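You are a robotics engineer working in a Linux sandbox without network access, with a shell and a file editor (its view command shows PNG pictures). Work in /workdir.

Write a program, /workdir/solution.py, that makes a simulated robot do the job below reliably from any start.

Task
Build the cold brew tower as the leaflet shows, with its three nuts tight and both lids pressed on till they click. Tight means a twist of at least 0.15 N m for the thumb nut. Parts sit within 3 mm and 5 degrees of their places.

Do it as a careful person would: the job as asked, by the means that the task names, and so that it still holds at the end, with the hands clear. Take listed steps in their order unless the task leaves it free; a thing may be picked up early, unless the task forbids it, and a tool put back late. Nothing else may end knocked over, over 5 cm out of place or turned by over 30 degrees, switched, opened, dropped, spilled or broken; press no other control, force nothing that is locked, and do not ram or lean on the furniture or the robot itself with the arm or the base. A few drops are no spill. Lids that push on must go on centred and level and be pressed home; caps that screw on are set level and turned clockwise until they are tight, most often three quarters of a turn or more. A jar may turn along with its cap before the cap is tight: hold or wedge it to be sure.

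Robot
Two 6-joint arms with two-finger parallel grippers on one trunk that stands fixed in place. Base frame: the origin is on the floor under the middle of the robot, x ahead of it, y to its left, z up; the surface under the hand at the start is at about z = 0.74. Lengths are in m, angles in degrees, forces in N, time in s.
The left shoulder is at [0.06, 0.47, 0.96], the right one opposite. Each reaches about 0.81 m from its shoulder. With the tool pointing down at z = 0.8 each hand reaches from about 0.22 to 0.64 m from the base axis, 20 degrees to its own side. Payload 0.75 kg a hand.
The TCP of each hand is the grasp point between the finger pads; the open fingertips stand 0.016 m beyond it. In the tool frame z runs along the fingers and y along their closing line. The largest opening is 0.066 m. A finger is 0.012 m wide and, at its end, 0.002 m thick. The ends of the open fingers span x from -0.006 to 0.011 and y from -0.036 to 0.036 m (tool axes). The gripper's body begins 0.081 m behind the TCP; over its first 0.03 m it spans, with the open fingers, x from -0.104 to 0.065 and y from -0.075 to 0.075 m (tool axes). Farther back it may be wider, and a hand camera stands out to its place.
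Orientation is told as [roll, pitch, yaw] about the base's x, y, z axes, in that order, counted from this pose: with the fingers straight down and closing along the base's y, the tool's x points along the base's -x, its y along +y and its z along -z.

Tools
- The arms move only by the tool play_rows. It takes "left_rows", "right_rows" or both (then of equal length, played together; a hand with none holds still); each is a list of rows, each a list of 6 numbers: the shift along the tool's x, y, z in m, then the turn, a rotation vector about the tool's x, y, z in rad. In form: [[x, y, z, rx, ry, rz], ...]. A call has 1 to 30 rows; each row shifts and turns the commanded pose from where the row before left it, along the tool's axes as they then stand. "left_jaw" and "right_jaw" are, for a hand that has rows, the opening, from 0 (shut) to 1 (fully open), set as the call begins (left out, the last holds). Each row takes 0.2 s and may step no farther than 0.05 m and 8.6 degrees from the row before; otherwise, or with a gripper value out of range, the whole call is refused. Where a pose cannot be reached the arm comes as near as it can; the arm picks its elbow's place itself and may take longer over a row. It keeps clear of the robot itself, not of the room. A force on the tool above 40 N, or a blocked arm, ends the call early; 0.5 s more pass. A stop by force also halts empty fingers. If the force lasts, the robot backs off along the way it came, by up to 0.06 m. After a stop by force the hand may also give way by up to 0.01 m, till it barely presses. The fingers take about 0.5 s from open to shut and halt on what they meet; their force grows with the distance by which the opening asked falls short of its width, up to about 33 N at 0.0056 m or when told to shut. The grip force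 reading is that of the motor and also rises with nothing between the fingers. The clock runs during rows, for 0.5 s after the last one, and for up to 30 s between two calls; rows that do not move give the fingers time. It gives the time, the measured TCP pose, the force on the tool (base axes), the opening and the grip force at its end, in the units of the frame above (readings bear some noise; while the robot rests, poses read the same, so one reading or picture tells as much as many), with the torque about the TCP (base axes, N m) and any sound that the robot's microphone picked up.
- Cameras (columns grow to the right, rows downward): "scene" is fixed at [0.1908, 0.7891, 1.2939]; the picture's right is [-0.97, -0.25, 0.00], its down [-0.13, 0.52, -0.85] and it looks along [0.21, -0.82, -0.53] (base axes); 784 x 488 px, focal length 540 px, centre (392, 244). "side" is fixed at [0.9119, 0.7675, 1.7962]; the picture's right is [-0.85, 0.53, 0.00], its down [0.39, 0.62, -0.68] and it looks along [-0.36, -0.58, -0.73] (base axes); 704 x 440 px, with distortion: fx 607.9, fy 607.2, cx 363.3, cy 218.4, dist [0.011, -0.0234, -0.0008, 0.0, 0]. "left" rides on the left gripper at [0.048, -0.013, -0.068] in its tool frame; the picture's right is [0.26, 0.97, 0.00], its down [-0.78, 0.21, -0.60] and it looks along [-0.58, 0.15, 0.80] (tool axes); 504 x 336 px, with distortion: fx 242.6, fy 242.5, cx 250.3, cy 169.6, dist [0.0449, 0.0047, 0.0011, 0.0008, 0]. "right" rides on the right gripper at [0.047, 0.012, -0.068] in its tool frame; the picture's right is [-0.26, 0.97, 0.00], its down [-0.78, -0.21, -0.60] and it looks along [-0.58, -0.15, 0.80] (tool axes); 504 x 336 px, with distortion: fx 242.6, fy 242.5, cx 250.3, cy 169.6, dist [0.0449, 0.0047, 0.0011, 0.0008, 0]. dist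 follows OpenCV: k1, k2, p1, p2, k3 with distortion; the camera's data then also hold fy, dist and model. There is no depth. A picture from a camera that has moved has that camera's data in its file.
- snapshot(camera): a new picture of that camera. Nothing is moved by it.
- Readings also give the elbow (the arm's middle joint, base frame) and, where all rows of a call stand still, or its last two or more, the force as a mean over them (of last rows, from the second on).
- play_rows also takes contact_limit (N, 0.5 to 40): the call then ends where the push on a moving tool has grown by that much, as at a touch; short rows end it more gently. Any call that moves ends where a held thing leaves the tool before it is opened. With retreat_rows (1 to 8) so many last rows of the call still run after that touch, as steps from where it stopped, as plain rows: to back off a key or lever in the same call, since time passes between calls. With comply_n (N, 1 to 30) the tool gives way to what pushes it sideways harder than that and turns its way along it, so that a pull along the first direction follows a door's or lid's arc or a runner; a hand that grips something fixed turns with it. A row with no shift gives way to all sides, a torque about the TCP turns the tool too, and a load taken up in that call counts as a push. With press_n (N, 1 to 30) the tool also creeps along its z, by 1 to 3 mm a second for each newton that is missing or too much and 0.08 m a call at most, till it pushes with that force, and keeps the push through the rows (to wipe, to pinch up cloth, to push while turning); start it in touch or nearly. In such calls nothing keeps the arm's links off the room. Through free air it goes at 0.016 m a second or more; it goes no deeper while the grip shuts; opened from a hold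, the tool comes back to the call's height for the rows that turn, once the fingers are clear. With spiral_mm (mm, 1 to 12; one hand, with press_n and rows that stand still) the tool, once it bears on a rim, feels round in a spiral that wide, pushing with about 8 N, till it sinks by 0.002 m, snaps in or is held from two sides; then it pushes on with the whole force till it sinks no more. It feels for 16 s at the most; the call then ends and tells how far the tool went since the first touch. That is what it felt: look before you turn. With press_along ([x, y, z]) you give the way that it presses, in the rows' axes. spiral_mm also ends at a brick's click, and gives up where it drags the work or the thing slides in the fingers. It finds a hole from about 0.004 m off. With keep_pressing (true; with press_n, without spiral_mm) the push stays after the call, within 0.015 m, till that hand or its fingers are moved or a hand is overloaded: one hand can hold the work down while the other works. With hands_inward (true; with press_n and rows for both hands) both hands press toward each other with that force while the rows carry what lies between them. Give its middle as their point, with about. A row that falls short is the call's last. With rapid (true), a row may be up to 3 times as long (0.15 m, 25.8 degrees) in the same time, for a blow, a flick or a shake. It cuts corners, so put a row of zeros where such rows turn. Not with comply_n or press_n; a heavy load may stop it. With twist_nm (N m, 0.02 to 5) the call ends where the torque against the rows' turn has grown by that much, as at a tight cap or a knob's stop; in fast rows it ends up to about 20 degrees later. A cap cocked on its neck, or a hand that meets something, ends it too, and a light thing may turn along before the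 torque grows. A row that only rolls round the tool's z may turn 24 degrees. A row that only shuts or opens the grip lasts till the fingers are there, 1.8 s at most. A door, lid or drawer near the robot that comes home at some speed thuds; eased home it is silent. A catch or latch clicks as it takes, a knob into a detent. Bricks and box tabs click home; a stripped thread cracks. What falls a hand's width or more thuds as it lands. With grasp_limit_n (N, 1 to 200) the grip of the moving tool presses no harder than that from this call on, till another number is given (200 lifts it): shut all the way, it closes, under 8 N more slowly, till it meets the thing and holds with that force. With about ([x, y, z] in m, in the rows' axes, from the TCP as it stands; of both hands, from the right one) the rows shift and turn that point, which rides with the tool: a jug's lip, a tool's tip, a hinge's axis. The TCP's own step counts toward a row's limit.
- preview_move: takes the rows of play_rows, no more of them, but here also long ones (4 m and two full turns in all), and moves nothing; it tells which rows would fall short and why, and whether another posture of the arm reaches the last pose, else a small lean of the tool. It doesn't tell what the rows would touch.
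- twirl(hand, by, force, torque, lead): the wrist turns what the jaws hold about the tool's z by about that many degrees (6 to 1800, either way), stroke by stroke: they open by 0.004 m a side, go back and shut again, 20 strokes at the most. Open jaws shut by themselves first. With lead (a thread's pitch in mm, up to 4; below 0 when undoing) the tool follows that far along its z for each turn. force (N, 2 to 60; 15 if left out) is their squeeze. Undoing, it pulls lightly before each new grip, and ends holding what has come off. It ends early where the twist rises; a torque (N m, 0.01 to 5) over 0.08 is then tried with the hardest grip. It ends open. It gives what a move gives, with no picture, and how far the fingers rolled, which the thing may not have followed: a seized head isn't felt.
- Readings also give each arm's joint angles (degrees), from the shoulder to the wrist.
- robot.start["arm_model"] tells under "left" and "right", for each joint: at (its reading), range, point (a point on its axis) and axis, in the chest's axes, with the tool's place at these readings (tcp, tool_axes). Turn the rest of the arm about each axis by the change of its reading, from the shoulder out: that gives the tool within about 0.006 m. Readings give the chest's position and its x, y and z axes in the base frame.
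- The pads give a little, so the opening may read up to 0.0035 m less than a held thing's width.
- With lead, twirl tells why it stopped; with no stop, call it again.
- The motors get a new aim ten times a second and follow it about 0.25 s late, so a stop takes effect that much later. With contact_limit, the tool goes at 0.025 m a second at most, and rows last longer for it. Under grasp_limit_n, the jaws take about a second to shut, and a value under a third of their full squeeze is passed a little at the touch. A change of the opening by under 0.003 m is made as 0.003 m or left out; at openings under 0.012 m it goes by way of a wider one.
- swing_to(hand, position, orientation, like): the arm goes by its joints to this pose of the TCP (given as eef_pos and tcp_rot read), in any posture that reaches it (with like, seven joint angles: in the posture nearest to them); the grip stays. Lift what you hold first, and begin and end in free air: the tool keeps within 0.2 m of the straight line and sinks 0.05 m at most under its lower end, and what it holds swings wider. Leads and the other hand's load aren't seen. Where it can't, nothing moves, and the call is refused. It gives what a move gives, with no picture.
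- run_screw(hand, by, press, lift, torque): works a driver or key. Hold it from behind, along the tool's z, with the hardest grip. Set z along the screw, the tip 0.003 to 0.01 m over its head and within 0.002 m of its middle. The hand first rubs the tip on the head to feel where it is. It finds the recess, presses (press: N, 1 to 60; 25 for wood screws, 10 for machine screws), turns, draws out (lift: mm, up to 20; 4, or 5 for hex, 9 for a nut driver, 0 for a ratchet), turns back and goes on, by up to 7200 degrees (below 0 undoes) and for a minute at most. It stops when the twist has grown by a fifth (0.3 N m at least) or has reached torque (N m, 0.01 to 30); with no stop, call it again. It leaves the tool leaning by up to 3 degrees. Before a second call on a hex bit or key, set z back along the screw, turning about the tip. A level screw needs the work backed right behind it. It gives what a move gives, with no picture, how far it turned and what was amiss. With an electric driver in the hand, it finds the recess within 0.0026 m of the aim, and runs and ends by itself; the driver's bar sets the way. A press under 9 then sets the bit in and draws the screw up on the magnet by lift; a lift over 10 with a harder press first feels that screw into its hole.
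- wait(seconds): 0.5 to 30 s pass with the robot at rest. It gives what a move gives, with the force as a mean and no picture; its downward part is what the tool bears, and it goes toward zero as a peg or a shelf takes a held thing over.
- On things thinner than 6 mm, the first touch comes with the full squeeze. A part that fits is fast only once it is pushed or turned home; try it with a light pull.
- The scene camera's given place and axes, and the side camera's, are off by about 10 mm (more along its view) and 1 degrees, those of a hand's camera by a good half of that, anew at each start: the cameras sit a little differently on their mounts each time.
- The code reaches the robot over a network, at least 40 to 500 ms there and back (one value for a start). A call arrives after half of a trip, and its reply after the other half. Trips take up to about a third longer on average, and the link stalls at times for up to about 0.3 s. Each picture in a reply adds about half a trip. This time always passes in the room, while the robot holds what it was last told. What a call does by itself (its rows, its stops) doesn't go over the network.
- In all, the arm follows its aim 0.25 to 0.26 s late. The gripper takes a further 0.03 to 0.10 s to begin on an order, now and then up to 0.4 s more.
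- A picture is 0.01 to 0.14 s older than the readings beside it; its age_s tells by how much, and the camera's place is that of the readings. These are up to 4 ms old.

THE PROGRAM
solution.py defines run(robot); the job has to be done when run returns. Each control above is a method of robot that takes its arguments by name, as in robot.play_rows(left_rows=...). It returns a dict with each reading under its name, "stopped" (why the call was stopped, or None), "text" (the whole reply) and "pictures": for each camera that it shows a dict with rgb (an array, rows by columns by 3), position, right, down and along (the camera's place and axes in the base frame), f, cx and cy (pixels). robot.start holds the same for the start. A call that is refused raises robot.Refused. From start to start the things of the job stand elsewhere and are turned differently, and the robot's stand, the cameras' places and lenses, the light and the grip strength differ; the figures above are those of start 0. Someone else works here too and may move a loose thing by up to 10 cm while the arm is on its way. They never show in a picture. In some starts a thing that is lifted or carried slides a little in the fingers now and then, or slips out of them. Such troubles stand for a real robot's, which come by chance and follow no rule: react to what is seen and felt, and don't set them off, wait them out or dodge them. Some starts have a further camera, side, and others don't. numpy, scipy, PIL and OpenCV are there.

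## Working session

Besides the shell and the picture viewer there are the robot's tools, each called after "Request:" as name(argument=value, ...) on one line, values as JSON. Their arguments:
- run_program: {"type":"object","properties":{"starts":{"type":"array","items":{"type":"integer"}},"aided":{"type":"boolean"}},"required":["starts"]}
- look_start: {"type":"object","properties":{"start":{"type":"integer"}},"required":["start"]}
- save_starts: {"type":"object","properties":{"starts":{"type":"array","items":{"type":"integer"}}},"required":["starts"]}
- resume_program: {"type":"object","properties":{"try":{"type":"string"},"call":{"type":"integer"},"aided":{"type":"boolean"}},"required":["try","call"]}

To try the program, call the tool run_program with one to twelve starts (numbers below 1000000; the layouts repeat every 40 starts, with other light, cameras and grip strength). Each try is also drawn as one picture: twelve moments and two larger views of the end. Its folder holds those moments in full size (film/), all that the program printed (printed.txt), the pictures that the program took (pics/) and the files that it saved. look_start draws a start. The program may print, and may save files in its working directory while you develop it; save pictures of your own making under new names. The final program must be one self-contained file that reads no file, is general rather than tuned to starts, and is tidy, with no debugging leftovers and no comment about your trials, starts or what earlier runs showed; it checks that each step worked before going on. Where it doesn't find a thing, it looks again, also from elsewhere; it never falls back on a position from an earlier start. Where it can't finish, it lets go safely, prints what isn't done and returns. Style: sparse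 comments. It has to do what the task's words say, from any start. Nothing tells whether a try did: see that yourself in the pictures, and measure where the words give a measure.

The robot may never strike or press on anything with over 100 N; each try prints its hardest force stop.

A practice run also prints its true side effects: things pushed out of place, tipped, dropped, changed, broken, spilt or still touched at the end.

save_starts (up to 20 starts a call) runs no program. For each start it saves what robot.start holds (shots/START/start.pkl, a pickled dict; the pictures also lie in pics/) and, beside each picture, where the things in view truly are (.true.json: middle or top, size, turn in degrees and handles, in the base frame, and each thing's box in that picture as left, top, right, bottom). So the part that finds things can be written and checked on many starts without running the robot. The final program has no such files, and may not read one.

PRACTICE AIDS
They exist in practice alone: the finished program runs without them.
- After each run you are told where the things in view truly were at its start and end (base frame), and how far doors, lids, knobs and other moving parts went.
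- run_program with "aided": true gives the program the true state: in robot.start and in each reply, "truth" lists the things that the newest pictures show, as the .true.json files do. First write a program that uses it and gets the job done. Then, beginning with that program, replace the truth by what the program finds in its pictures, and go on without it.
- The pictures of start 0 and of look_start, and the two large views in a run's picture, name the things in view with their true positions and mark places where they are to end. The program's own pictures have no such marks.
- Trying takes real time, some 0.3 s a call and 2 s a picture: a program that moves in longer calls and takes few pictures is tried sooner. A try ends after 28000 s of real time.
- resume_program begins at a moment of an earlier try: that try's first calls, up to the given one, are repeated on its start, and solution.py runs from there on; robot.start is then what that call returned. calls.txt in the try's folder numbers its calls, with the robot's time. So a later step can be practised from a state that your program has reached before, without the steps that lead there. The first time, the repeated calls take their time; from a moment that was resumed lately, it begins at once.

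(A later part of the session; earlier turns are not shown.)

```bash
cd /workdir; ls; wc -l src/*.py; ls dev; cat dev/mk.sh; ls runs | tail -15
```

```text
__pycache__
dev
pics
runs
shots
solution.py
src
src_024
start0
t_geo.py
t_list.py
   188 src/a_kin.py
   151 src/b_space.py
   196 src/c_arm.py
   285 src/d_view.py
    95 src/e_parts.py
   206 src/f_fit.py
   129 src/g_find.py
   171 src/h_bench.py
    77 src/i_grips.py
   315 src/j_hands.py
   587 src/k_tower.py
  2400 total
a1.py
a2.py
a3.py
a4.py
a5.py
a6.py
a7.py
b1.pkl
b11.pkl
b14.pkl
b17.pkl
b20.pkl
b26.pkl
b3.pkl
b31.pkl
b5.pkl
b7.pkl
base.py
c1.pkl
c1.py
c2.py
c3.py
c4.py
c5.py
cal0.py
chk1.py
co.py
co2.py
co3.py
d0.py
d1.py
d2.py
d3.py
d4.py
design.py
dry.py
e1.py
e2.py
ed.py
ed1.py
ed2.py
ed3.py
ed4.py
ed5.py
ed6.py
ex2.py
ex3.py
ex4.py
fake0.py
fake1.py
fake2.py
fr1.py
fr2.py
full.py
g1.py
g2.py
g3.py
g4.sh
ga.pkl
ga.py
gb.py
h1.py
h2.py
h3.py
h4.py
h5.py
h6.py
harness.py
kin.py
ks.py
kv.py
lg.sh
lib.py
m1.py
mem.sh
mk.sh
mont.py
n1.py
p1.py
p2.py
plot.py
pre.py
prep.py
q.py
r1.py
r2.py
rg.py
s1.py
seq.py
sfm0.py
sfm1.py
sfm2.py
sfm2_005_start0.pkl
sfm3.py
sfm3_005_start0.pkl
sfm4.py
sfm4_005_start0.pkl
sfm5.py
sl.py
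t_cal.py
tr.py
v1.py
v2.py
v3.py
v4.py
v5.py
v6.py
v7.py
x1.py
x2.py
x3.py
x4.py
x5.py
x6.py
y1.py
y2.py
y3.py
#!/bin/sh
cd /workdir; (cat src/*.py dev/harness.py; for f in "$@"; do cat dev/$f; done) > solution.py; python3 -m py_compile solution.py
021_start6
021_start8
021_start9
022_start4
023_start4
024_start53
024_start54
024_start55
024_start56
024_start57
024_start58
024_start59
024_start60
024_start61
024_start62
```

```bash
cd /workdir; cat src/a_kin.py src/b_space.py src/c_arm.py
```

```text
"""Builds the cold brew tower with two arms, guided by the hand cameras."""
import collections
import functools
import itertools

import cv2
import numpy as np
from scipy import ndimage, sparse
from scipy.spatial import ConvexHull, cKDTree
from scipy.spatial.transform import Rotation

MM = 0.001
DEG = np.pi / 180
UP = np.array([0.0, 0.0, 1.0])
TABLE, TRAY = 0.74, 0.745


class Trouble(Exception):
    pass


class Halted(Trouble):
    pass


class Awkward(Trouble):
    """A part sits in the hand so that it has to be taken anew."""


# ---------------------------------------------------------------- kinematics

SHOULDER = {"left": np.array([0.06, 0.47, 0.96]), "right": np.array([0.06, -0.47, 0.96])}
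SENSE = {"left": np.array([-1, 1, 1, -1, 1, -1.0]), "right": np.ones(6)}
UPPER_ARM, FOREARM, HAND = np.array([0.05955, 0.0, 0.3]), 0.3, 0.19974
LOWEST = np.radians([-110, -60, 22, -160, -80, -162])
HIGHEST = np.radians([110, 66, 160, 160, 119, 162])
DOWN = np.diag([-1.0, 1.0, -1.0])


def norm(v):
    return np.linalg.norm(v, axis=-1)


def unit(v):
    return v / norm(v)[..., None]


def turn(axis, angle):
    c, s = np.cos(angle), np.sin(angle)
    i, j = (axis + 1) % 3, (axis + 2) % 3
    m = np.zeros(np.shape(angle) + (3, 3))
    m[..., axis, axis] = 1
    m[..., i, i], m[..., j, j], m[..., j, i], m[..., i, j] = c, c, s, -s
    return m


def from_rotvec(v):
    return Rotation.from_rotvec(v).as_matrix()


def to_rotvec(m):
    return Rotation.from_matrix(m).as_rotvec()


def frame(rotation=None, position=(0, 0, 0)):
    rotation = np.eye(3) if rotation is None else rotation
    t = np.zeros(np.broadcast_shapes(rotation.shape[:-2], np.shape(position)[:-1]) + (4, 4))
    t[..., :3, :3], t[..., :3, 3], t[..., 3, 3] = rotation, position, 1
    return t


def inverse(t):
    return np.linalg.inv(t)


def carry(t, points):
    return np.asarray(points) @ np.swapaxes(t[..., :3, :3], -1, -2) + (
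        t[..., None, :3, 3] if t.ndim > 2 else t[:3, 3])


def shifted(t, shift):
    return frame(t[..., :3, :3], t[..., :3, 3] + shift)


def heading(angle):
    return np.array([np.cos(angle), np.sin(angle), 0.0])


def bearing(v):
    return np.arctan2(v[1], v[0])


def wrap(angle, period=2 * np.pi):
    return (angle + period / 2) % period - period / 2


def aim(azimuth, tilt, roll=0.0):
    """Tool axes with the fingers leaning by tilt from straight down towards azimuth."""
    return turn(2, azimuth) @ turn(1, -tilt) @ DOWN @ turn(2, roll)


def links(hand, q):
    """The tool's pose, a point on each joint's axis, and the axes."""
    q = np.asarray(q)
    waist = turn(2, q[..., 0])
    upper = waist @ turn(1, q[..., 1])
    fore = upper @ turn(1, q[..., 2])
    rolled = fore @ turn(2, q[..., 3])
    tool = rolled @ turn(1, q[..., 4]) @ turn(2, q[..., 5])
    elbow = SHOULDER[hand] + upper @ UPPER_ARM
    wrist = elbow + FOREARM * fore[..., 2]
    shoulder = SHOULDER[hand] + 0 * elbow
    points = np.stack([shoulder, shoulder, elbow, wrist, wrist, wrist], -2)
    axes = np.stack([waist[..., 2], waist[..., 1], waist[..., 1], fore[..., 2], rolled[..., 1], tool[..., 2]], -2)
    return frame(tool, wrist + HAND * tool[..., 2]), points, axes


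def forward(hand, q):
    return links(hand, q)[0]


def jacobian(hand, q, point=None):
    pose, points, axes = links(hand, q)
    point = pose[:3, 3] if point is None else point
    return np.hstack([np.cross(axes, point - points), axes]).T


def joints(hand, pose, like=None):
    """Elbow-up joint angles for a pose, the wrist as near to like as it gets; None out of reach."""
    r = pose[:3, :3]
    w = pose[:3, 3] - HAND * r[:, 2] - SHOULDER[hand]
    d, upper = norm(w), norm(UPPER_ARM)
    if not 0.1 < d < upper + FOREARM:
        return None
    slope = np.arctan2(np.hypot(w[0], w[1]), w[2])
    q0 = bearing(w)
    q1 = slope - np.arccos((upper**2 + d * d - FOREARM**2) / (2 * upper * d)) - np.arctan2(UPPER_ARM[0], UPPER_ARM[2])
    q2 = slope + np.arccos((FOREARM**2 + d * d - upper**2) / (2 * FOREARM * d)) - q1
    m = (turn(2, q0) @ turn(1, q1 + q2)).T @ r
    near = 0.0 if like is None else like[3]
    q3 = near + wrap(np.arctan2(m[1, 2], m[0, 2]) - near, np.pi)
    m = turn(2, q3).T @ m
    q4 = np.arctan2(m[0, 2], m[2, 2])
    m = turn(1, q4).T @ m
    q5 = np.arctan2(m[1, 0], m[0, 0])
    return np.array([q0, q1, q2, q3, q4, q5 if like is None else like[5] + wrap(q5 - like[5])])


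def gravity_torque(hand, q):
    pose, points, axes = links(hand, q)
    elbow, wrist, along = points[..., 2, :], points[..., 3, :], pose[..., :3, 2]
    masses = [(0.8, (SHOULDER[hand] + elbow) / 2, 2), (0.7, 0.39 * elbow + 0.61 * wrist, 3),
              (0.75, wrist + 0.084 * along, 5)]
    return sum(-9.81 * mass * np.cross(axes, centre[..., None, :] - points)[..., 2] * (np.arange(6) < count)
               for mass, centre, count in masses)


def blend(start, end, count):
    """Poses evenly spaced from start (left out) to end."""
    t = np.arange(1, count + 1)[:, None] / count
    spin = to_rotvec(end[:3, :3] @ start[:3, :3].T)
    return frame(from_rotvec(t * spin) @ start[:3, :3], start[:3, 3] + t * (end[:3, 3] - start[:3, 3]))


def twisted(pose, twist):
    """A pose shifted and turned in its own axes."""
    return pose @ frame(from_rotvec(twist[3:]), twist[:3])


def apart(a, b):
    """Distance and angle between two poses."""
    return norm(a[..., :3, 3] - b[..., :3, 3]), norm(to_rotvec(a[..., :3, :3] @ np.swapaxes(b[..., :3, :3], -1, -2)))


def trace(hand, poses, like=None):
    """Joint angles through a row of poses; None if one is out of reach."""
    path = []
    for pose in poses:
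        like = joints(hand, pose, like)
        if like is None:
            return None
        path.append(like)


def leeway(path):
    """The least angle between a path and the ends of the joints' travel."""
    return min((path - LOWEST).min(), (HIGHEST - path).min())


# ---------------------------------------------------------------- clearance

# Cross-sections (z, x from, x to, y from, y to) in mm, in the axes of the right tool.
FINGER = [(16, -2, 8.5, 0, 2), (0, -8, 13, 0, 10), (-20, -17, 20, 1, 19), (-40, -25, 27, 2, 25),
          (-55, -30, 29, 3, 28), (-81, -21, 20, 3, 28)]
PALM = [[(-79, -26, 24, -75, 75), (-100, -30, 27, -75, 75), (-109, -30, 20, -75, 75)],
        [(-106, -40, 14, -20, 20), (-145, -43, 24, -27, 27), (-228, -30, 30, -32, 32)],
        [(-68, 55, 59, 4, 24), (-79, 44, 66, 4, 24), (-91, 48, 54, 4, 24)],
        [(-79, 20, 50, 8, 20), (-88, 20, 50, 8, 20)],
        [(-98, -110, -104, -23, 23), (-116, -121, -56, -23, 23), (-123, -123, -56, -23, 23), (-139, -92, -78, -23, 23)],
        [(-113, -70, -38, -16, 16), (-134, -70, -38, -16, 16)]]
FULLY_OPEN = 0.066
LINK_RADIUS = 0.04


def pieces(hand, width):
    half = width / MM / 2
    fingers = [[(z, x0, x1, side * (half + y0), side * (half + y1)) for z, x0, x1, y0, y1 in FINGER] for side in (1, -1)]
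    mirror = np.array([1, 1, 1, 1, 1] if hand == "right" else [1, 1, 1, -1, -1])
    return [np.array(piece) * mirror * MM for piece in fingers + PALM]


def spaced(a, b, step):
    return np.linspace(a, b, int(np.ceil(np.max(np.abs(np.subtract(b, a))) / step)) + 1)


def skin(sections, step):
    points = []
    levels = np.vstack([spaced(a, b, step)[1:] for a, b in zip(sections, sections[1:])])
    for i, (z, x0, x1, y0, y1) in enumerate([sections[0], *levels]):
        x, y = np.meshgrid(spaced(x0, x1, step), spaced(y0, y1, step))
        outside = np.ones(x.shape, bool)
        outside[1:-1, 1:-1] = i in (0, len(levels))
        points.append(np.column_stack([x[outside], y[outside], np.full(outside.sum(), z)]))
    return np.vstack(points)


@functools.lru_cache(None)
def hand_points(hand, width_mm, fine):
    steps = [0.005, 0.005, 0.009, 0.014, 0.008, 0.01, 0.009, 0.01] if fine else [0.02] * 8
    return np.vstack([skin(piece, step) for piece, step in zip(pieces(hand, width_mm * MM), steps)])


@functools.lru_cache(None)
def hand_planes(hand, width_mm):
    return [ConvexHull(skin(piece, 1.0)).equations for piece in pieces(hand, width_mm * MM)]


def gap_to_rings(points, rings):
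    """Distance from points to upright rings, each (x, y, inner radius, outer radius, low, high)."""
    if not len(rings):
        return np.ones(points.shape[:-1])
    x, y, z = np.moveaxis(points.astype(np.float32), -1, 0)[..., None]
    cx, cy, inner, outer, low, high = np.asarray(rings, np.float32).T
    r = np.sqrt((x - cx) ** 2 + (y - cy) ** 2)
    return np.maximum(np.maximum(r - outer, inner - r), np.maximum(z - high, low - z)).min(-1)


def gap_to_segment(points, a, b):
    t = np.clip((points - a) @ (b - a) / ((b - a) @ (b - a)), 0, 1)
    return norm(points - a - t[..., None] * (b - a))


class Space:
    """What one arm has to keep clear of, as things stand now."""

    def __init__(self, arm, rings, leaflet, width=None, load=True, other=True):
        self.hand, self.snags, self.leaflet = arm.hand, arm.snags, leaflet
        self.rings = np.array([[*SHOULDER[h][:2], 0, 0.085, 0, 0.99] for h in SHOULDER] + list(rings))
        self.points = {fine: arm.points(fine, width, load) for fine in (True, False)}
        poses = np.array([arm.partner.pose, *arm.partner.ahead])
        self.other = other and cKDTree(carry(poses, arm.partner.points(True)).reshape(-1, 3))
        self.other_links = links(arm.partner.hand, arm.partner.q)[1][[0, 2, 3]]

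    def gap(self, points):
        x, y, z = np.moveaxis(points, -1, 0)
        centre, normal = self.leaflet
        behind = np.maximum((centre - points) @ normal, np.maximum(z - 1.01, np.abs(y - centre[1]) - 0.24))
        gap = np.minimum(np.minimum(z - TABLE + 0.006, behind), np.maximum(x - 0.19, z - 0.84))
        near = norm(self.rings[:, :2] - points.reshape(-1, 3)[:, :2].mean(0)) < self.rings[:, 3] + 0.33
        gap = np.minimum(gap, gap_to_rings(points, self.rings[near]))
        for a, b in zip(self.other_links, self.other_links[1:]):
            gap = np.minimum(gap, gap_to_segment(points, a, b) - LINK_RADIUS)
        if self.other:
            gap = np.minimum(gap, self.other.query(points, distance_upper_bound=0.08)[0])
        return gap

    def clearance(self, q, fine=True):
        tool, (shoulder, _, elbow, wrist, _, _), _ = links(self.hand, q)
        points = carry(tool, self.points[fine])
        forearm = self.gap(np.linspace(elbow, wrist, 10)).min() - LINK_RADIUS
        own = gap_to_segment(points, shoulder, elbow).min() - LINK_RADIUS
        return min(self.gap(points).min(), forearm, own)

    def free(self, a, b, margin):
        """Whether the joints can go straight from a to b."""
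        lever = np.array([0.75, 0.75, 0.55, 0.2, 0.22, 0.12]) @ np.abs(b - a)
        t = 0.0
        while t < 1:
            q = a + t * (b - a)
            gap = self.clearance(q, False) - 0.012
            if gap < margin:
                gap = self.clearance(q)
            if gap < margin:
                return False
            t += max(min(gap, 0.06) - margin / 2, 0.008) / max(lever, 1e-6)
        return True

    def route(self, start, goal, patience=600):
        """Corners of a free path for the joints, both ends included."""
        ends = min(self.clearance(start), self.clearance(goal))
        margin = min(0.022, 0.8 * ends) if ends > 0 else ends - MM
        if self.free(start, goal, margin):
            return [start, goal]
        trees = [[[start]], [[goal]]]
        for tree, height in itertools.product(trees, (0.04, 0.1, 0.18, 0.27)):
            root = tree[0][0]
            for back in (0.0, 0.4, 1.0):
                pose = forward(self.hand, root)
                q = joints(self.hand, shifted(pose, height * (UP - back * heading(root[0]))), root)
                if q is not None and leeway(q) > 0 and self.free(root, q, margin):
                    tree.append([root, q])
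                    break
        pairs = sorted(itertools.product(*trees), key=lambda pair: len(pair[0]) + len(pair[1]))
        for out, back in pairs[1:]:
            if self.free(out[-1], back[-1], margin):
                return out + back[::-1]
        return self.wander(trees, margin, patience)

    def wander(self, trees, margin, patience):
        rng = np.random.default_rng(0)
        for step in range(patience):
            mine, theirs = trees[step % 2], trees[1 - step % 2]
            wish = rng.uniform(LOWEST, HIGHEST) * [0.7, 0.7, 0.9, 0.6, 1, 0.7]
            branch = min(mine, key=lambda b: norm(b[-1] - wish))
            q = branch[-1] + (wish - branch[-1]) * min(1, rng.uniform(0.15, 1) / norm(wish - branch[-1]))
            if leeway(q) < 0 or not self.free(branch[-1], q, margin):
                continue
            mine.append(branch + [q])
            meeting = min(theirs, key=lambda b: norm(b[-1] - q))
            if self.free(q, meeting[-1], margin):
                path = (mine[-1] + meeting[::-1])[::-1 if step % 2 else 1]
                short = path[:1]
                while len(path) > 1:
                    path = path[next(i for i in range(len(path) - 1, 0, -1)
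                                     if i == 1 or self.free(path[0], path[i], margin)):]
                    short.append(path[0])
                return short
        raise Trouble(f"no free way for the {self.hand} arm")


# ---------------------------------------------------------------- arms

SINGULAR = 7 * DEG
STIFFNESS = np.array([3.3, 3.3, 3.0, 1.95, 1.95, 1.0]) / DEG


def from_reading(position, angles):
    return frame(Rotation.from_euler("xyz", angles, degrees=True).as_matrix() @ DOWN, position)


def lag(hand, q):
    """How far gravity carries each joint past its order, and how far friction holds it back."""
    load = gravity_torque(hand, q)
    sag = load * [0, 0.143, 0.15, 1.3, 0.5, 0] + [0, 0.25, 0, 0, 0, 0]
    band = np.abs(load) * [0, 0.0925, 0, 0, 0, 0] + [0.24, 0.05, 0.48, 0.1, 0.15, 0.5]
    return sag * DEG, band * DEG


class Arm:
    """One arm, moved in terms of its true joint angles."""

    def __init__(self, robot, hand):
        self.robot, self.hand = robot, hand
        self.partner = self.load = self.grip = self.aimed = self.way_out = None
        self.offset, self.push, self.bias = np.zeros((3, 6))
        self.fingers, self.white = np.zeros(3), np.ones(3)
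        self.in_step, self.ahead, self.snags = False, [], []
        self.heard = ""
        self.read(robot.start)
        self.lens = robot.start["pictures"][hand]
        self.mount = self.nominal_mount = inverse(self.pose) @ camera_pose(self.lens)

    @property
    def q(self):
        return self.reading + self.offset

    @property
    def pose(self):
        return forward(self.hand, self.q)

    def points(self, fine, width=None, load=True):
        points = hand_points(self.hand, round((self.width if width is None else width) / MM), fine) + self.fingers
        return np.vstack([points, carry(self.load.seat, self.load.shape.skin)]) if load and self.load else points

    def read(self, reply):
        q = np.radians(np.delete(reply[self.hand + "_joint angles"], 2)) * SENSE[self.hand]
        told, model = from_reading(reply[self.hand + "_eef_pos"], reply[self.hand + "_tcp_rot"]), forward(self.hand, q)
        miss = np.r_[told[:3, 3] - model[:3, 3], to_rotvec(told[:3, :3] @ model[:3, :3].T)]
        weight = np.repeat([10.0, 1.0], 3)
        j = jacobian(self.hand, q) * weight[:, None]
        self.reading = q + np.linalg.solve(j.T @ j + np.eye(6), j.T @ (miss * weight))
        self.width = reply[self.hand + "_grip_width"]
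        self.force, self.torque = (np.array(reply[f"{self.hand}_wrist_{kind}"]) for kind in ("force", "torque"))

    def take(self, reply, both=False):
        self.read(reply)
        self.partner.read(reply)
        self.heard += str(reply.get("heard") or "")
        amiss = reply.get("stopped") or next((key for key in reply if "out of reach" in key), None)
        for arm in (self, self.partner)[:1 + both] if amiss else ():
            arm.aimed = forward(arm.hand, arm.reading - lag(arm.hand, arm.q)[0])
            arm.in_step, arm.push = False, np.zeros(6)
        for arm in (self, self.partner):
            if arm.load and (arm.width < max(arm.grip.width - 7 * MM, 0.7 * MM) or arm is self and "left the tool" in str(amiss)):
                say('DROPPED', arm.load.name, arm.load.place * 1000, arm.width, amiss)  #D
                amiss = f"the {arm.load.name} has slipped from the fingers"
                arm.load.astray = True
                arm.unload(frame(None, [*arm.load.place[:2], TABLE]))
        if amiss:
            raise Halted(str(amiss))

    def unload(self, pose):
        self.load.holder, self.load.seat, self.load = None, pose, None

    def orders(self, path):
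        """Orders that bring the joints along a path in spite of sag and friction."""
        sag, band = lag(self.hand, path)
        at, orders = self.q, []
        for q, down, drag in zip(path, sag, band):
            moving = np.abs(q - at) > 0.045 * DEG
            self.push = np.where(moving, np.sign(q - at) * drag, self.push)
            at = np.where(moving, q, at)
            orders.append(at - self.offset - down + self.push + self.bias)
        return np.array(orders)

    def swing(self, q):
        order = self.orders(np.array([q]))[0]
        pose = forward(self.hand, order)
        angles = Rotation.from_matrix(pose[:3, :3] @ DOWN.T).as_euler("xyz", degrees=True)
        like = np.insert(np.degrees(order) * SENSE[self.hand], 2, 0)
        reply = self.robot.swing_to(hand=self.hand, position=pose[:3, 3].tolist(), orientation=angles.tolist(),
                                    like=like.tolist())
        self.aimed, self.in_step = pose, True
        self.take(reply)

    def rows(self, orders):
        """Orders as rows, which the robot takes to four decimals."""
        rows = []
        for goal in forward(self.hand, orders):
            distance, angle = apart(self.aimed, goal)
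            for pose in blend(self.aimed, goal, 1 + int(max(distance / 0.048, angle / (8.4 * DEG)))):
                step = inverse(self.aimed) @ pose
                rows.append(np.r_[step[:3, 3], to_rotvec(step[:3, :3])].round(4))
                self.aimed = twisted(self.aimed, rows[-1])
        return np.array(rows)

    def send(self, orders, partners=None, rest=2, **options):
        """Plays orders, perhaps with the other arm's, and then rests for some rows."""
        rows = {arm.hand + "_rows": arm.rows(own) for arm, own in ((self, orders), (self.partner, partners)) if own is not None}
        count = max(map(len, rows.values())) + rest
        for part in np.array_split(np.arange(count), 1 + (count - 1) // 30):
            chunks = {key: np.pad(own, ((0, count), (0, 0)))[part].tolist() for key, own in rows.items()}
            self.take(self.robot.play_rows(**chunks, **options), len(rows) > 1)

    def follow(self, path, speed=0.18, **options):
        """Goes through a dense path of joint angles, easing in and out."""
        path = np.vstack([self.q, path])
        poses = forward(self.hand, path)
        distance, angle = apart(poses[:-1], poses[1:])
        effort = np.maximum(np.maximum(distance, 0.27 * angle), 0.2 * np.abs(np.diff(path, axis=0)).max(1))
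        rows = np.r_[0, np.cumsum(effort / (0.2 * speed) + 1e-9)]
        count = int(rows[-1] + (2.5 if speed > 0.05 else 1))
        pace = np.minimum(np.minimum(np.arange(count) + 1, count - np.arange(count)), 3 if speed > 0.05 else 1)
        marks = np.cumsum(pace) / pace.sum() * rows[-1]
        self.send(self.orders(np.column_stack([np.interp(marks, rows, angles) for angles in path.T])), **options)

    def go(self, goal, speed=0.18):
        """Straight in the joints; the stretch where the wrist is straight is left to swing_to."""
        self.bias = np.zeros(6)
        if not self.in_step:
            self.swing(self.q)
        start = self.q
        if start[4] * goal[4] < 0 or min(abs(start[4]), abs(goal[4])) < SINGULAR:
            line = np.linspace(start, goal, 100)
            inside = np.flatnonzero(np.abs(line[:, 4]) < SINGULAR)
            if inside[0] > 10:
                self.follow(line[:inside[0]], speed)
            if inside[-1] > 85:
                return self.swing(goal)
            self.swing(line[inside[-1]])
        self.follow(np.linspace(self.q, goal, 30), speed)

    def line(self, goal, speed=0.08):
        """The tool goes straight to a pose."""
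        distance, angle = apart(self.pose, goal)
        path = trace(self.hand, blend(self.pose, goal, 1 + int(max(distance / 0.005, angle / (2 * DEG)))), self.q)
        if path is None or leeway(path) < -2 * DEG:
            raise Trouble(f"out of the {self.hand} arm's reach")
        self.follow(path, speed)

    def settle(self, goal, within=0.6 * MM, tries=6, point=(0, 0, 0)):
        """Small moves till a point that rides with the tool is where the goal has it; tells whether it got there."""
        q = joints(self.hand, goal, self.q)
        if q is None:
            raise Trouble(f"out of the {self.hand} arm's reach")
        for attempt in range(tries + 1):
            miss = norm((carry(self.pose, point) - carry(goal, point)) * [1, 1, 0.4])
            if miss < within or attempt == tries:
                return miss < 2 * within
            self.push = np.zeros(6)
            self.send(self.orders(np.array([q])), rest=1)
            self.bias = np.clip(self.bias + 0.3 * (q - self.q), -0.4 * DEG, 0.4 * DEG)

    def bear(self, pose, point, force):
        """Gives each joint the lead with which a point of the tool, held up at this pose, pushes straight down."""
        q = joints(self.hand, pose, self.q)
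        lead = jacobian(self.hand, q, carry(pose, point))[:3].T @ (-force * UP) / STIFFNESS
        self.send(np.array([q - self.offset - lag(self.hand, q)[0] + lead]))

    def jaws(self, width, force=200.0):
        jaw = float(np.clip(width / FULLY_OPEN, 0, 1))
        self.take(self.robot.play_rows(**{self.hand + "_rows": [[0.0] * 6], self.hand + "_jaw": jaw},
                                       grasp_limit_n=force))

    def open_wide(self):
        if self.width < 0.06 and not self.load:
            self.jaws(FULLY_OPEN)

    def wait(self, seconds):
        self.take(self.robot.wait(seconds=seconds))

    def look(self):
        picture = self.robot.snapshot(camera=self.hand)["pictures"][self.hand]
        reading = joints(self.hand, camera_pose(picture) @ inverse(self.nominal_mount), self.reading)
        if reading is not None and np.abs(reading - self.reading).max() < 4 * DEG:
            self.reading = reading
        return View(self, picture)

    def glimpse(self, q):
        """The view that the camera would have at these joint angles."""
        view = View(self, self.lens)
        view.readings[self.hand] = q - self.offset
        view.locate()
        return view
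```

```bash
cd /workdir; cat src/d_view.py src/e_parts.py
```

```text
# ---------------------------------------------------------------- cameras

GAMMA = 0.7


def camera_pose(picture):
    u, _, v = np.linalg.svd(np.column_stack([picture["right"], picture["down"], picture["along"]]))
    return frame(u @ v, picture["position"])


class View:
    """A picture of a hand's camera, with the state of both arms."""

    def __init__(self, arm, picture):
        self.arm, self.rgb = arm, np.asarray(picture["rgb"])
        self.focal = np.array([picture["f"], picture.get("fy", picture["f"])])
        self.centre = np.array([picture["cx"], picture["cy"]])
        self.bend = np.asarray(picture.get("dist", np.zeros(5)), float)
        self.readings = {a.hand: a.reading for a in (arm, arm.partner)}
        self.widths = {a.hand: a.width for a in (arm, arm.partner)}
        self.play = np.zeros(6)
        self.locate()

    def tones(self):
        """The picture with its dark parts lifted, so that their edges count as much."""
        return (255 * (self.rgb / 255) ** GAMMA).astype(np.float32)

    def locate(self):
        arm = self.arm
        self.tools = {a.hand: forward(a.hand, self.readings[a.hand] + a.offset) for a in (arm, arm.partner)}
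        self.q = self.readings[arm.hand] + arm.offset + self.play
        self.pose = forward(arm.hand, self.q) @ arm.mount
        self.eye = self.pose[:3, 3]

    def move(self, by):
        """Corrects where the camera and its hand are thought to have been."""
        self.pose, self.tools = by @ self.pose, {**self.tools, self.arm.hand: by @ self.tools[self.arm.hand]}
        self.eye = self.pose[:3, 3]

    def project(self, points):
        """Pixels of points; those behind or far beside the camera end outside the picture."""
        p = (points - self.eye) @ self.pose[:3, :3]
        depth = np.maximum(p[..., 2], 0.5 * np.hypot(p[..., 0], p[..., 1]) + 1e-9)
        x, y = p[..., 0] / depth, p[..., 1] / depth
        k1, k2, p1, p2, k3 = self.bend
        r = x * x + y * y
        gain = 1 + r * (k1 + r * (k2 + r * k3))
        return self.centre + self.focal * np.stack([x * gain + 2 * p1 * x * y + p2 * (r + 2 * x * x),
                                                    y * gain + 2 * p2 * x * y + p1 * (r + 2 * y * y)], -1)

    def straightened(self, pixels):
        matrix = np.column_stack([np.vstack([np.diag(self.focal), [0, 0]]), [*self.centre, 1]])
        return cv2.undistortPoints(np.reshape(pixels, (-1, 1, 2)).astype(float), matrix, self.bend).reshape(-1, 2)

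    def onto(self, flat, centre, normal):
        """Where the rays through straightened pixels meet a plane."""
        rays = np.column_stack([flat, np.ones(len(flat))]) @ self.pose[:3, :3].T
        return self.eye + rays * ((centre - self.eye) @ normal / (rays @ normal))[:, None]

    def sample(self, image, pixels, order=cv2.INTER_LINEAR):
        grid = np.asarray(pixels, np.float32)
        return cv2.remap(image, grid if grid.ndim == 3 else grid[:, None], None, order).reshape(
            grid.shape[:-1] + image.shape[2:])


def sighting(arm, point, azimuth, slant, distance, roll=0.0, low=12 * DEG):
    """The tool's pose from which its camera sees a point, low off the picture's middle and so clear of the fingers.

    slant is the angle between the line of sight and straight down."""
    sight = turn(1, low) @ arm.mount[:3, 2]
    axis = np.cross(sight, UP)
    axes = aim(azimuth, slant, roll)
    rotation = axes @ from_rotvec(unit(axis) * np.arcsin(norm(axis)))
    return frame(rotation, point - distance * axes[:, 2] - rotation @ arm.mount[:3, 3])


# ---------------------------------------------------------------- calibration on the leaflet

PRIOR = np.r_[np.full(6, 3 * DEG), np.full(3, 7 * MM), np.full(3, 0.6 * DEG)]
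ENCODER = 0.035 * DEG


def camera_jacobian(arm, q):
    """The camera's shift and turn, in its own axes, for the joints' and the mount's errors."""
    pose = forward(arm.hand, q) @ arm.mount
    return np.hstack([np.kron(np.eye(2), pose[:3, :3].T) @ jacobian(arm.hand, q, pose[:3, 3]), np.eye(6)])


def skew(v):
    return np.cross(np.eye(3), v[..., None, :])


def telling_poses(arm, space, centre, count, rng):
    """Postures with the leaflet in view that together tell most about the arm's errors."""
    pool = []
    for azimuth, slant, distance, roll, aside in rng.uniform([-75, 25, 0.24, -65, -0.08], [75, 72, 0.5, 65, 0.08], (900, 5)):
        q = joints(arm.hand, sighting(arm, centre + [0, aside, 0], azimuth * DEG, slant * DEG, distance, roll * DEG))
        if q is not None and leeway(q) > 8 * DEG and q[4] > 20 * DEG and space.clearance(q, False) > 0.02:
            pose = forward(arm.hand, q) @ arm.mount
            back, lever = pose[:3, :3].T, pose[:3, 3] - centre
            world = np.block([[back, -back @ skew(lever), (back @ lever)[:, None]], [0 * back, back, np.zeros((3, 1))]])
            j = camera_jacobian(arm, q)
            noise = ENCODER**2 * j[:, :6] @ j[:, :6].T + np.diag(np.repeat([0.2 * MM, 0.04 * DEG], 3) ** 2)
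            j = np.hstack([j, world])
            pool.append((q, j.T @ np.linalg.solve(noise, j)))
    known, chosen = np.diag(np.r_[PRIOR**-2, np.ones(7)]), []
    for _ in range(min(count, len(pool))):
        q, gain = pool.pop(int(np.argmax([np.linalg.slogdet(known + gain)[1] for _, gain in pool])))
        known = known + gain
        chosen.append(q)
    tour = [arm.q]
    while chosen:
        tour.append(chosen.pop(int(np.argmin([np.abs(q - tour[-1]).max() for q in chosen]))))
    return tour[1:]


def grey_and_mask(view):
    grey = view.rgb.mean(2).astype(np.float32)
    dark = (grey < 0.4 * np.percentile(grey, 97)).astype(np.uint8)
    return grey, 1 - cv2.dilate(cv2.morphologyEx(dark, cv2.MORPH_OPEN, np.ones((7, 7))), np.ones((7, 7)))


def matched_points(views, leaflet):
    """Sightings (view, point, straightened pixel) of features that two pictures share."""
    sift, found = cv2.SIFT_create(900, contrastThreshold=0.015), []
    for view in views:
        grey, mask = grey_and_mask(view)
        keys, codes = sift.detectAndCompute(grey.astype(np.uint8), mask)
        if len(keys) > 20:
            flat = view.straightened(np.array([key.pt for key in keys]) - 0.25)
            found.append((view, flat, np.sqrt(codes / codes.sum(1, keepdims=True))))
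    sightings, points = {view: ([], []) for view in views}, []
    for (one, flat_a, codes_a), (two, flat_b, codes_b) in itertools.combinations(found, 2):
        alike = codes_a @ codes_b.T
        best = alike.argmax(1)
        second, first = np.sqrt(np.maximum(2 - 2 * np.partition(alike, -2, 1)[:, -2:], 0)).T
        a = np.flatnonzero((first < 0.8 * second) & (alike.argmax(0)[best] == np.arange(len(best))))
        if len(a) < 18:
            continue
        agree = cv2.findHomography(flat_a[a], flat_b[best[a]], cv2.RANSAC, 1.2 / one.focal[0])[1]
        a = a[agree.ravel() > 0] if agree is not None else []
        if len(a) < 18:
            continue
        a = a[np.linspace(0, len(a) - 1, 14).astype(int)]
        here, there = one.onto(flat_a[a], *leaflet), two.onto(flat_b[best[a]], *leaflet)
        if np.median(norm(here - there)) < 0.15:
            for view, flat in ((one, flat_a[a]), (two, flat_b[best[a]])):
                sightings[view][0].extend(range(len(points), len(points) + len(a)))
                sightings[view][1].extend(flat)
            points.extend((here + there) / 2)
    return sightings, np.array(points)


def tracked_points(views, leaflet):
    """Sightings of corners in a mosaic of the leaflet, to a small part of a pixel."""
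    centre, normal = leaflet
    across = unit(np.cross(normal, UP))
    axes = np.array([across, np.cross(normal, across)]) * MM
    size = np.array([520, 380])
    grid = centre + (np.dstack(np.meshgrid(*map(np.arange, size))) - size / 2) @ axes
    layers = []
    for view in views:
        pixels = view.project(grid)
        grey, mask = grey_and_mask(view)
        grey, mask = view.sample(grey, pixels, cv2.INTER_CUBIC), view.sample(mask, pixels, cv2.INTER_NEAREST)
        light = cv2.GaussianBlur(grey * mask, (0, 0), 8) / (cv2.GaussianBlur(mask * 1.0, (0, 0), 8) + 1e-6)
        reach = norm(grid - view.eye)
        grain = reach / view.focal[0] / MM / np.maximum((grid - view.eye) @ normal / reach, 0.05) ** 0.7
        layers.append((((grey / (light + 5) - 1) * mask).astype(np.float32), mask, grain, grey))
    weights = [mask / grain**3 for _, mask, grain, _ in layers]
    mosaic, shade = (np.float32(sum(w * layer[k] for w, layer in zip(weights, layers)) / (sum(weights) + 1e-9)) for k in (0, 3))
    paper = (shade > 0.8 * np.percentile(shade, 90)).astype(np.uint8)
    paper = cv2.erode(cv2.morphologyEx(paper, cv2.MORPH_CLOSE, np.ones((41, 41))), np.ones((15, 15)))
    corners = cv2.goodFeaturesToTrack(mosaic, 300, 0.02, 12, mask=paper, blockSize=9)
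    if corners is None:
        raise Trouble("the leaflet can't be made out")
    sightings = {}
    for view, (layer, mask, grain, _) in zip(views, layers):
        soft = cv2.GaussianBlur(mosaic, (0, 0), np.clip(0.6 * np.median(grain), 0.5, 3))
        pair = [np.clip(128 + 200 * image, 0, 255).astype(np.uint8) for image in (soft, layer)]
        moved, kept, _ = cv2.calcOpticalFlowPyrLK(*pair, corners, None, winSize=(21, 21), maxLevel=1, criteria=(3, 30, 0.005))
        whole = cv2.erode(mask, np.ones((25, 25)))
        ids = [i for i, (old, new) in enumerate(zip(corners[:, 0].tolist(), moved[:, 0].tolist()))
               if kept[i] and whole[int(old[1]), int(old[0])] and cv2.matchTemplate(
                   cv2.getRectSubPix(soft, (21, 21), old), cv2.getRectSubPix(layer, (21, 21), new), cv2.TM_CCOEFF_NORMED) > 0.85]
        if len(ids) >= 12:
            sightings[view] = (ids, view.straightened(view.project(centre + (moved[ids, 0] - size / 2) @ axes)))
    return sightings, centre + (corners[:, 0] - size / 2) @ axes


def reprojection(p, flat, focal, scale):
    """For points in a camera's axes: the misses in pixels, and misses and slopes weighted against outliers."""
    seen = p[:, :2] / p[:, 2:]
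    miss = (flat - seen) * focal
    weight = (1 / np.hypot(scale, norm(miss)))[:, None]
    slope = np.dstack([np.broadcast_to(np.eye(2), (len(p), 2, 2)), -seen]) * (focal * weight / p[:, 2:])[..., None]
    return norm(miss), (miss * weight).ravel(), slope, np.dstack([-slope, slope @ skew(p)])


def solve_bundle(normal, right, free):
    """Solves normal equations whose unknowns after the first free ones are points that don't share terms."""
    normal = normal.tocsr()
    points, mixed = normal[free:, free:].tobsr((3, 3)), normal[free:, :free]
    points.data = np.linalg.inv(points.data)
    carried = points @ mixed
    head = np.linalg.solve((normal[:free, :free] - mixed.T @ carried).toarray(), right[:free] - carried.T @ right[free:])
    return np.r_[head, points @ right[free:] - carried @ head]


def adjust(arms, sightings, points, scales):
    """Bundle adjustment of joint offsets, camera mounts and points; gives the points that fit well."""
    views = [view for view, (ids, _) in sightings.items() if len(ids)]
    if min(sum(view.arm is arm for view in views) for arm in arms) < 4:
        raise Trouble("the leaflet is seen too seldom")
    first, free = points.copy(), 24 + 6 * len(views)
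    stiffness = np.r_[PRIOR, PRIOR, np.full(free - 24, ENCODER), np.full(points.size, 0.1)] ** -2
    for scale in scales:
        blocks, misses, fits = [], [], np.zeros(len(points))
        for k, view in enumerate(views):
            ids, flat = map(np.array, sightings[view])
            off, miss, slope, camera = reprojection((points[ids] - view.eye) @ view.pose[:3, :3], flat, view.focal[0], scale)
            np.add.at(fits, ids, off < 2 * scale)
            camera = camera @ camera_jacobian(view.arm, view.q)
            values = np.dstack([camera, camera[..., :6], slope @ view.pose[:3, :3].T]).reshape(-1, 21)
            own = np.r_[12 * arms.index(view.arm) + np.arange(12), 24 + 6 * k + np.arange(6)]
            columns = np.repeat(np.column_stack([np.tile(own, (len(ids), 1)), free + 3 * ids[:, None] + np.arange(3)]), 2, 0)
            blocks.append(sparse.csr_matrix((values.ravel(), columns.ravel(), 21 * np.arange(len(values) + 1)),
                                            (len(values), len(stiffness))))
            misses.append(miss)
        drift = [inverse(arm.nominal_mount) @ arm.mount for arm in arms]
        state = np.concatenate([np.r_[arm.offset, d[:3, 3], to_rotvec(d[:3, :3])] for arm, d in zip(arms, drift)]
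                               + [view.play for view in views] + [(points - first).ravel()])
        j = sparse.vstack(blocks)
        step = solve_bundle(j.T @ j + sparse.diags(stiffness), j.T @ np.concatenate(misses) - stiffness * state, free)
        for arm, change in zip(arms, step[:24].reshape(2, 12)):
            arm.offset, arm.mount = arm.offset + change[:6], twisted(arm.mount, change[6:])
        for view, change in zip(views, step[24:free].reshape(-1, 6)):
            view.play = view.play + change
        for view in sightings:
            view.locate()
        points = points + step[free:].reshape(-1, 3)
    return points[fits >= 2], np.sqrt(np.mean([view.play**2 for view in views]))


def plane_through(points, centre, normal):
    for slack in (0.06, 0.02, 0.008, 0.003):
        near = points[np.abs((points - centre) @ normal) < slack]
        if len(near) < 40:
            raise Trouble("the leaflet can't be made out")
        centre = near.mean(0)
        normal = np.linalg.svd(near - centre, full_matrices=False)[2][2]
    middle = np.percentile(near, [2, 98], axis=0).mean(0)
    return middle - normal * ((middle - centre) @ normal), normal * np.sign(normal[0])


def calibrate(arms, views, leaflet):
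    """Finds the arms' and cameras' errors; gives the leaflet's middle and normal."""
    points, _ = adjust(arms, *matched_points(views, leaflet), scales=(20, 10, 5, 3, 2, 1, 1, 0.5, 0.5))
    leaflet = plane_through(points, np.median(points, 0), leaflet[1])
    for _ in range(2):
        points, play = adjust(arms, *tracked_points(views, leaflet), scales=(1, 0.4, 0.2, 0.2))
        leaflet = plane_through(points, *leaflet)
    if play > 1.5 * ENCODER:
        raise Trouble("the cameras and the joints don't agree")
    return leaflet


def finger_offset(views):
    """How far the open fingertips, as their own camera sees them, lie off their places in the tool."""
    grey = np.percentile([view.rgb.mean(2) for view in views], 85, axis=0).astype(np.float32)
    view, arm, tips, pixels = views[0], views[0].arm, [], []
    for side in (1, -1):
        tips.append(np.array([8, side * (arm.width / MM / 2 + 0.4), 15.8]) * MM)
        corner, *edges = view.project(carry(forward(arm.hand, view.q), tips[-1] + np.array(
            [[0, 0, 0], [-10, 0, 0], [3, 5 * side, -12]]) * MM))
        around = corner + np.dstack(np.meshgrid(*[np.arange(-20, 20, 0.2)] * 2))
        patch = view.sample(grey, around, cv2.INTER_CUBIC)
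        dark = around[patch <= np.percentile(patch, [3, 60]).mean()]
        pixels.append(dark[np.argsort(dark @ unit(edges - corner).sum(0))[:12]].mean(0))
    _, miss, slope, _ = reprojection(carry(inverse(arm.mount), tips), view.straightened(pixels), view.focal[0], 100)
    offset = arm.mount[:3, :3] @ np.linalg.lstsq(slope.reshape(-1, 3), miss, rcond=None)[0]
    return offset if norm(offset) < 5 * MM else np.zeros(3)


# ---------------------------------------------------------------- parts

class Shape:
    """Upright rings (x, y, inner radius, outer radius, low, high), and the edges by which they are seen.

    rims are circles (x, y, radius, height), walls are cylinders (x, y, radius, low, high) seen by their outline."""

    def __init__(self, rings, rims, walls, opaque):
        self.rings, self.rims = np.reshape(rings, (-1, 6)), np.reshape(rims, (-1, 4))
        self.walls, self.opaque = np.reshape(walls, (-1, 5)), np.reshape(opaque, (-1, 6))
        self.radius, self.height = self.rings[:, 3].max(), self.rings[:, 5].max()
        self.glass = not len(self.opaque)

    def __add__(self, other):
        return Shape(*(np.vstack(pair) for pair in zip(self.lists(), other.lists())))

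    def lists(self):
        return self.rings, self.rims, self.walls, self.opaque

    def at(self, place):
        x, y, z = place
        return Shape(*(rows + by for rows, by in zip(self.lists(), (
            [x, y, 0, 0, z, z], [x, y, 0, z], [x, y, 0, z, z], [x, y, 0, 0, z, z]))))

    def skin(self):
        return np.array([[x, y, z] + r * heading(a) for x, y, _, r, low, high in self.rings if r > 0
                         for z in spaced(low, high, 0.012) for a in spaced(0, 2 * np.pi, min(1.6, 0.011 / r))[1:]])


def turned(rings, rims, glass=False):
    """A round shape, from rings (inner, outer, low, high) and rims (radius, height) in mm."""
    rings, rims = (np.pad(np.array(rows) * MM, ((0, 0), (2, 0))) for rows in (rings, rims))
    walls = rings[rings[:, 5] - rings[:, 4] > 4.5 * MM][:, [0, 1, 3, 4, 5]]
    return Shape(rings, rims, walls, [] if glass else rings)


POSTS = np.array([0.055 * heading(k * 120 * DEG) for k in range(3)])
ROD = turned([(0, 3, 20, 235)], [(2.3, 235)])
PLATE = turned([(0, 75, 4, 16), (30.3, 75, 16, 20)], [(75, 4.3), (75, 20), (30.3, 20), (30.3, 16.5)])
BOARD = turned([(16.7, 68, 0, 8)], [(67.9, 0.2), (67.9, 8), (16.7, 0.3), (16.9, 7.5)])
SHAPES = {
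    "base": sum(map(ROD.at, POSTS), PLATE),
    "shelf": sum(map(turned([(0, 0, 0, 0)], [(3.8, 8)]).at, POSTS), BOARD),
    "sleeve": turned([(3.5, 9, 0, 95)], [(8.9, 0.5), (8.8, 95), (4.7, 95)]),
    "nut": turned([(0, 7.8, 0, 4.7), (0, 12.3, 4.7, 13.7), (0, 10.3, 13.7, 17.1)], [(7.8, 0.2), (12.3, 4.8), (12.3, 13.7), (10.3, 17.1)]),
    "coaster": turned([(0, 29, 0, 9.5), (26, 29, 9.5, 13)], [(28.9, 0.5), (28.9, 13), (26, 13), (25.8, 9.7)]),
    "beaker": turned([(0, 25, 0, 3), (23, 25, 3, 60)], [(24.2, 60), (25.1, 40.5), (25.1, 30.3), (25.1, 20), (23.5, 3.5)], True),
    "brown lid": turned([(7.8, 23.2, 0, 10), (7.8, 25.9, 10, 16)], [(23.2, 2.6), (25.9, 10), (25.8, 16), (7.8, 16)]),
    "cup": turned([(0, 15.4, 0, 21), (21, 23, 21, 64)], [(22.4, 64), (22.9, 56), (22.9, 50.2), (22.5, 21.5), (15, 1)], True),
    "filter": turned([(0, 18.5, 0, 4), (0, 2.1, 4, 50), (0, 6.3, 50, 62)], [(18.5, 4.2), (6.3, 49.8), (6.3, 61.3)]),
    "tank": turned([(0, 15.5, 0, 16), (27, 29.1, 16, 72)], [(28, 72), (29, 58), (29, 54), (29, 50), (29, 46), (28, 16.5)], True),
    "pale lid": turned([(3.2, 27.2, 0, 10), (3.2, 29.9, 10, 16)], [(27.2, 2.6), (29.9, 10), (29.8, 16), (3.2, 16)]),
    "needle": turned([(0, 2.5, 0, 76), (0, 8, 76, 89)], [(8.1, 76), (8, 89)])}
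YELLOW = {"shelf": 0.45, "sleeve": 0.34, "nut": 0.7, "coaster": 0.33}


class Thing:
    """A part, or a stand-in that covers some parts; its seat is its pose in the room, or in the tool that holds it."""

    def __init__(self, name, seat, shape=None, covers=()):
        self.name, self.seat, self.shape, self.covers = name, seat, shape or SHAPES[name], set(covers)
        self.holder, self.astray, self.home = None, False, None

    @property
    def pose(self):
        return self.holder.pose @ self.seat if self.holder else self.seat

    @property
    def place(self):
        return self.pose[:3, 3]

    @property
    def outside(self):
        return carry(self.pose, self.shape.skin)

    @property
    def top(self):
        return self.outside[:, 2].max()

    def seen_in(self, view):
        return view.tools[self.holder.hand] @ self.seat if self.holder else self.seat

    def rings(self):
        """Upright rings that cover it, even where it leans."""
        if self.astray:
            return np.array([[*self.place[:2], 0, 0.1 + self.shape.radius, 0, TRAY + self.shape.height]])
        x, y, inner, outer, low, high = self.shape.rings.T
        ends = [carry(self.pose, np.column_stack([x, y, z])) for z in (low, high)]
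        lean = norm(self.pose[:2, 2])
        sway, rise = lean * (high - low) / 2, lean * outer
        return np.column_stack([(ends[0] + ends[1])[:, :2] / 2, np.where(inner > 0, inner - sway, -1), outer + sway,
                                np.minimum(*ends)[:, 2] - rise, np.maximum(*ends)[:, 2] + rise])[outer > 0]
```

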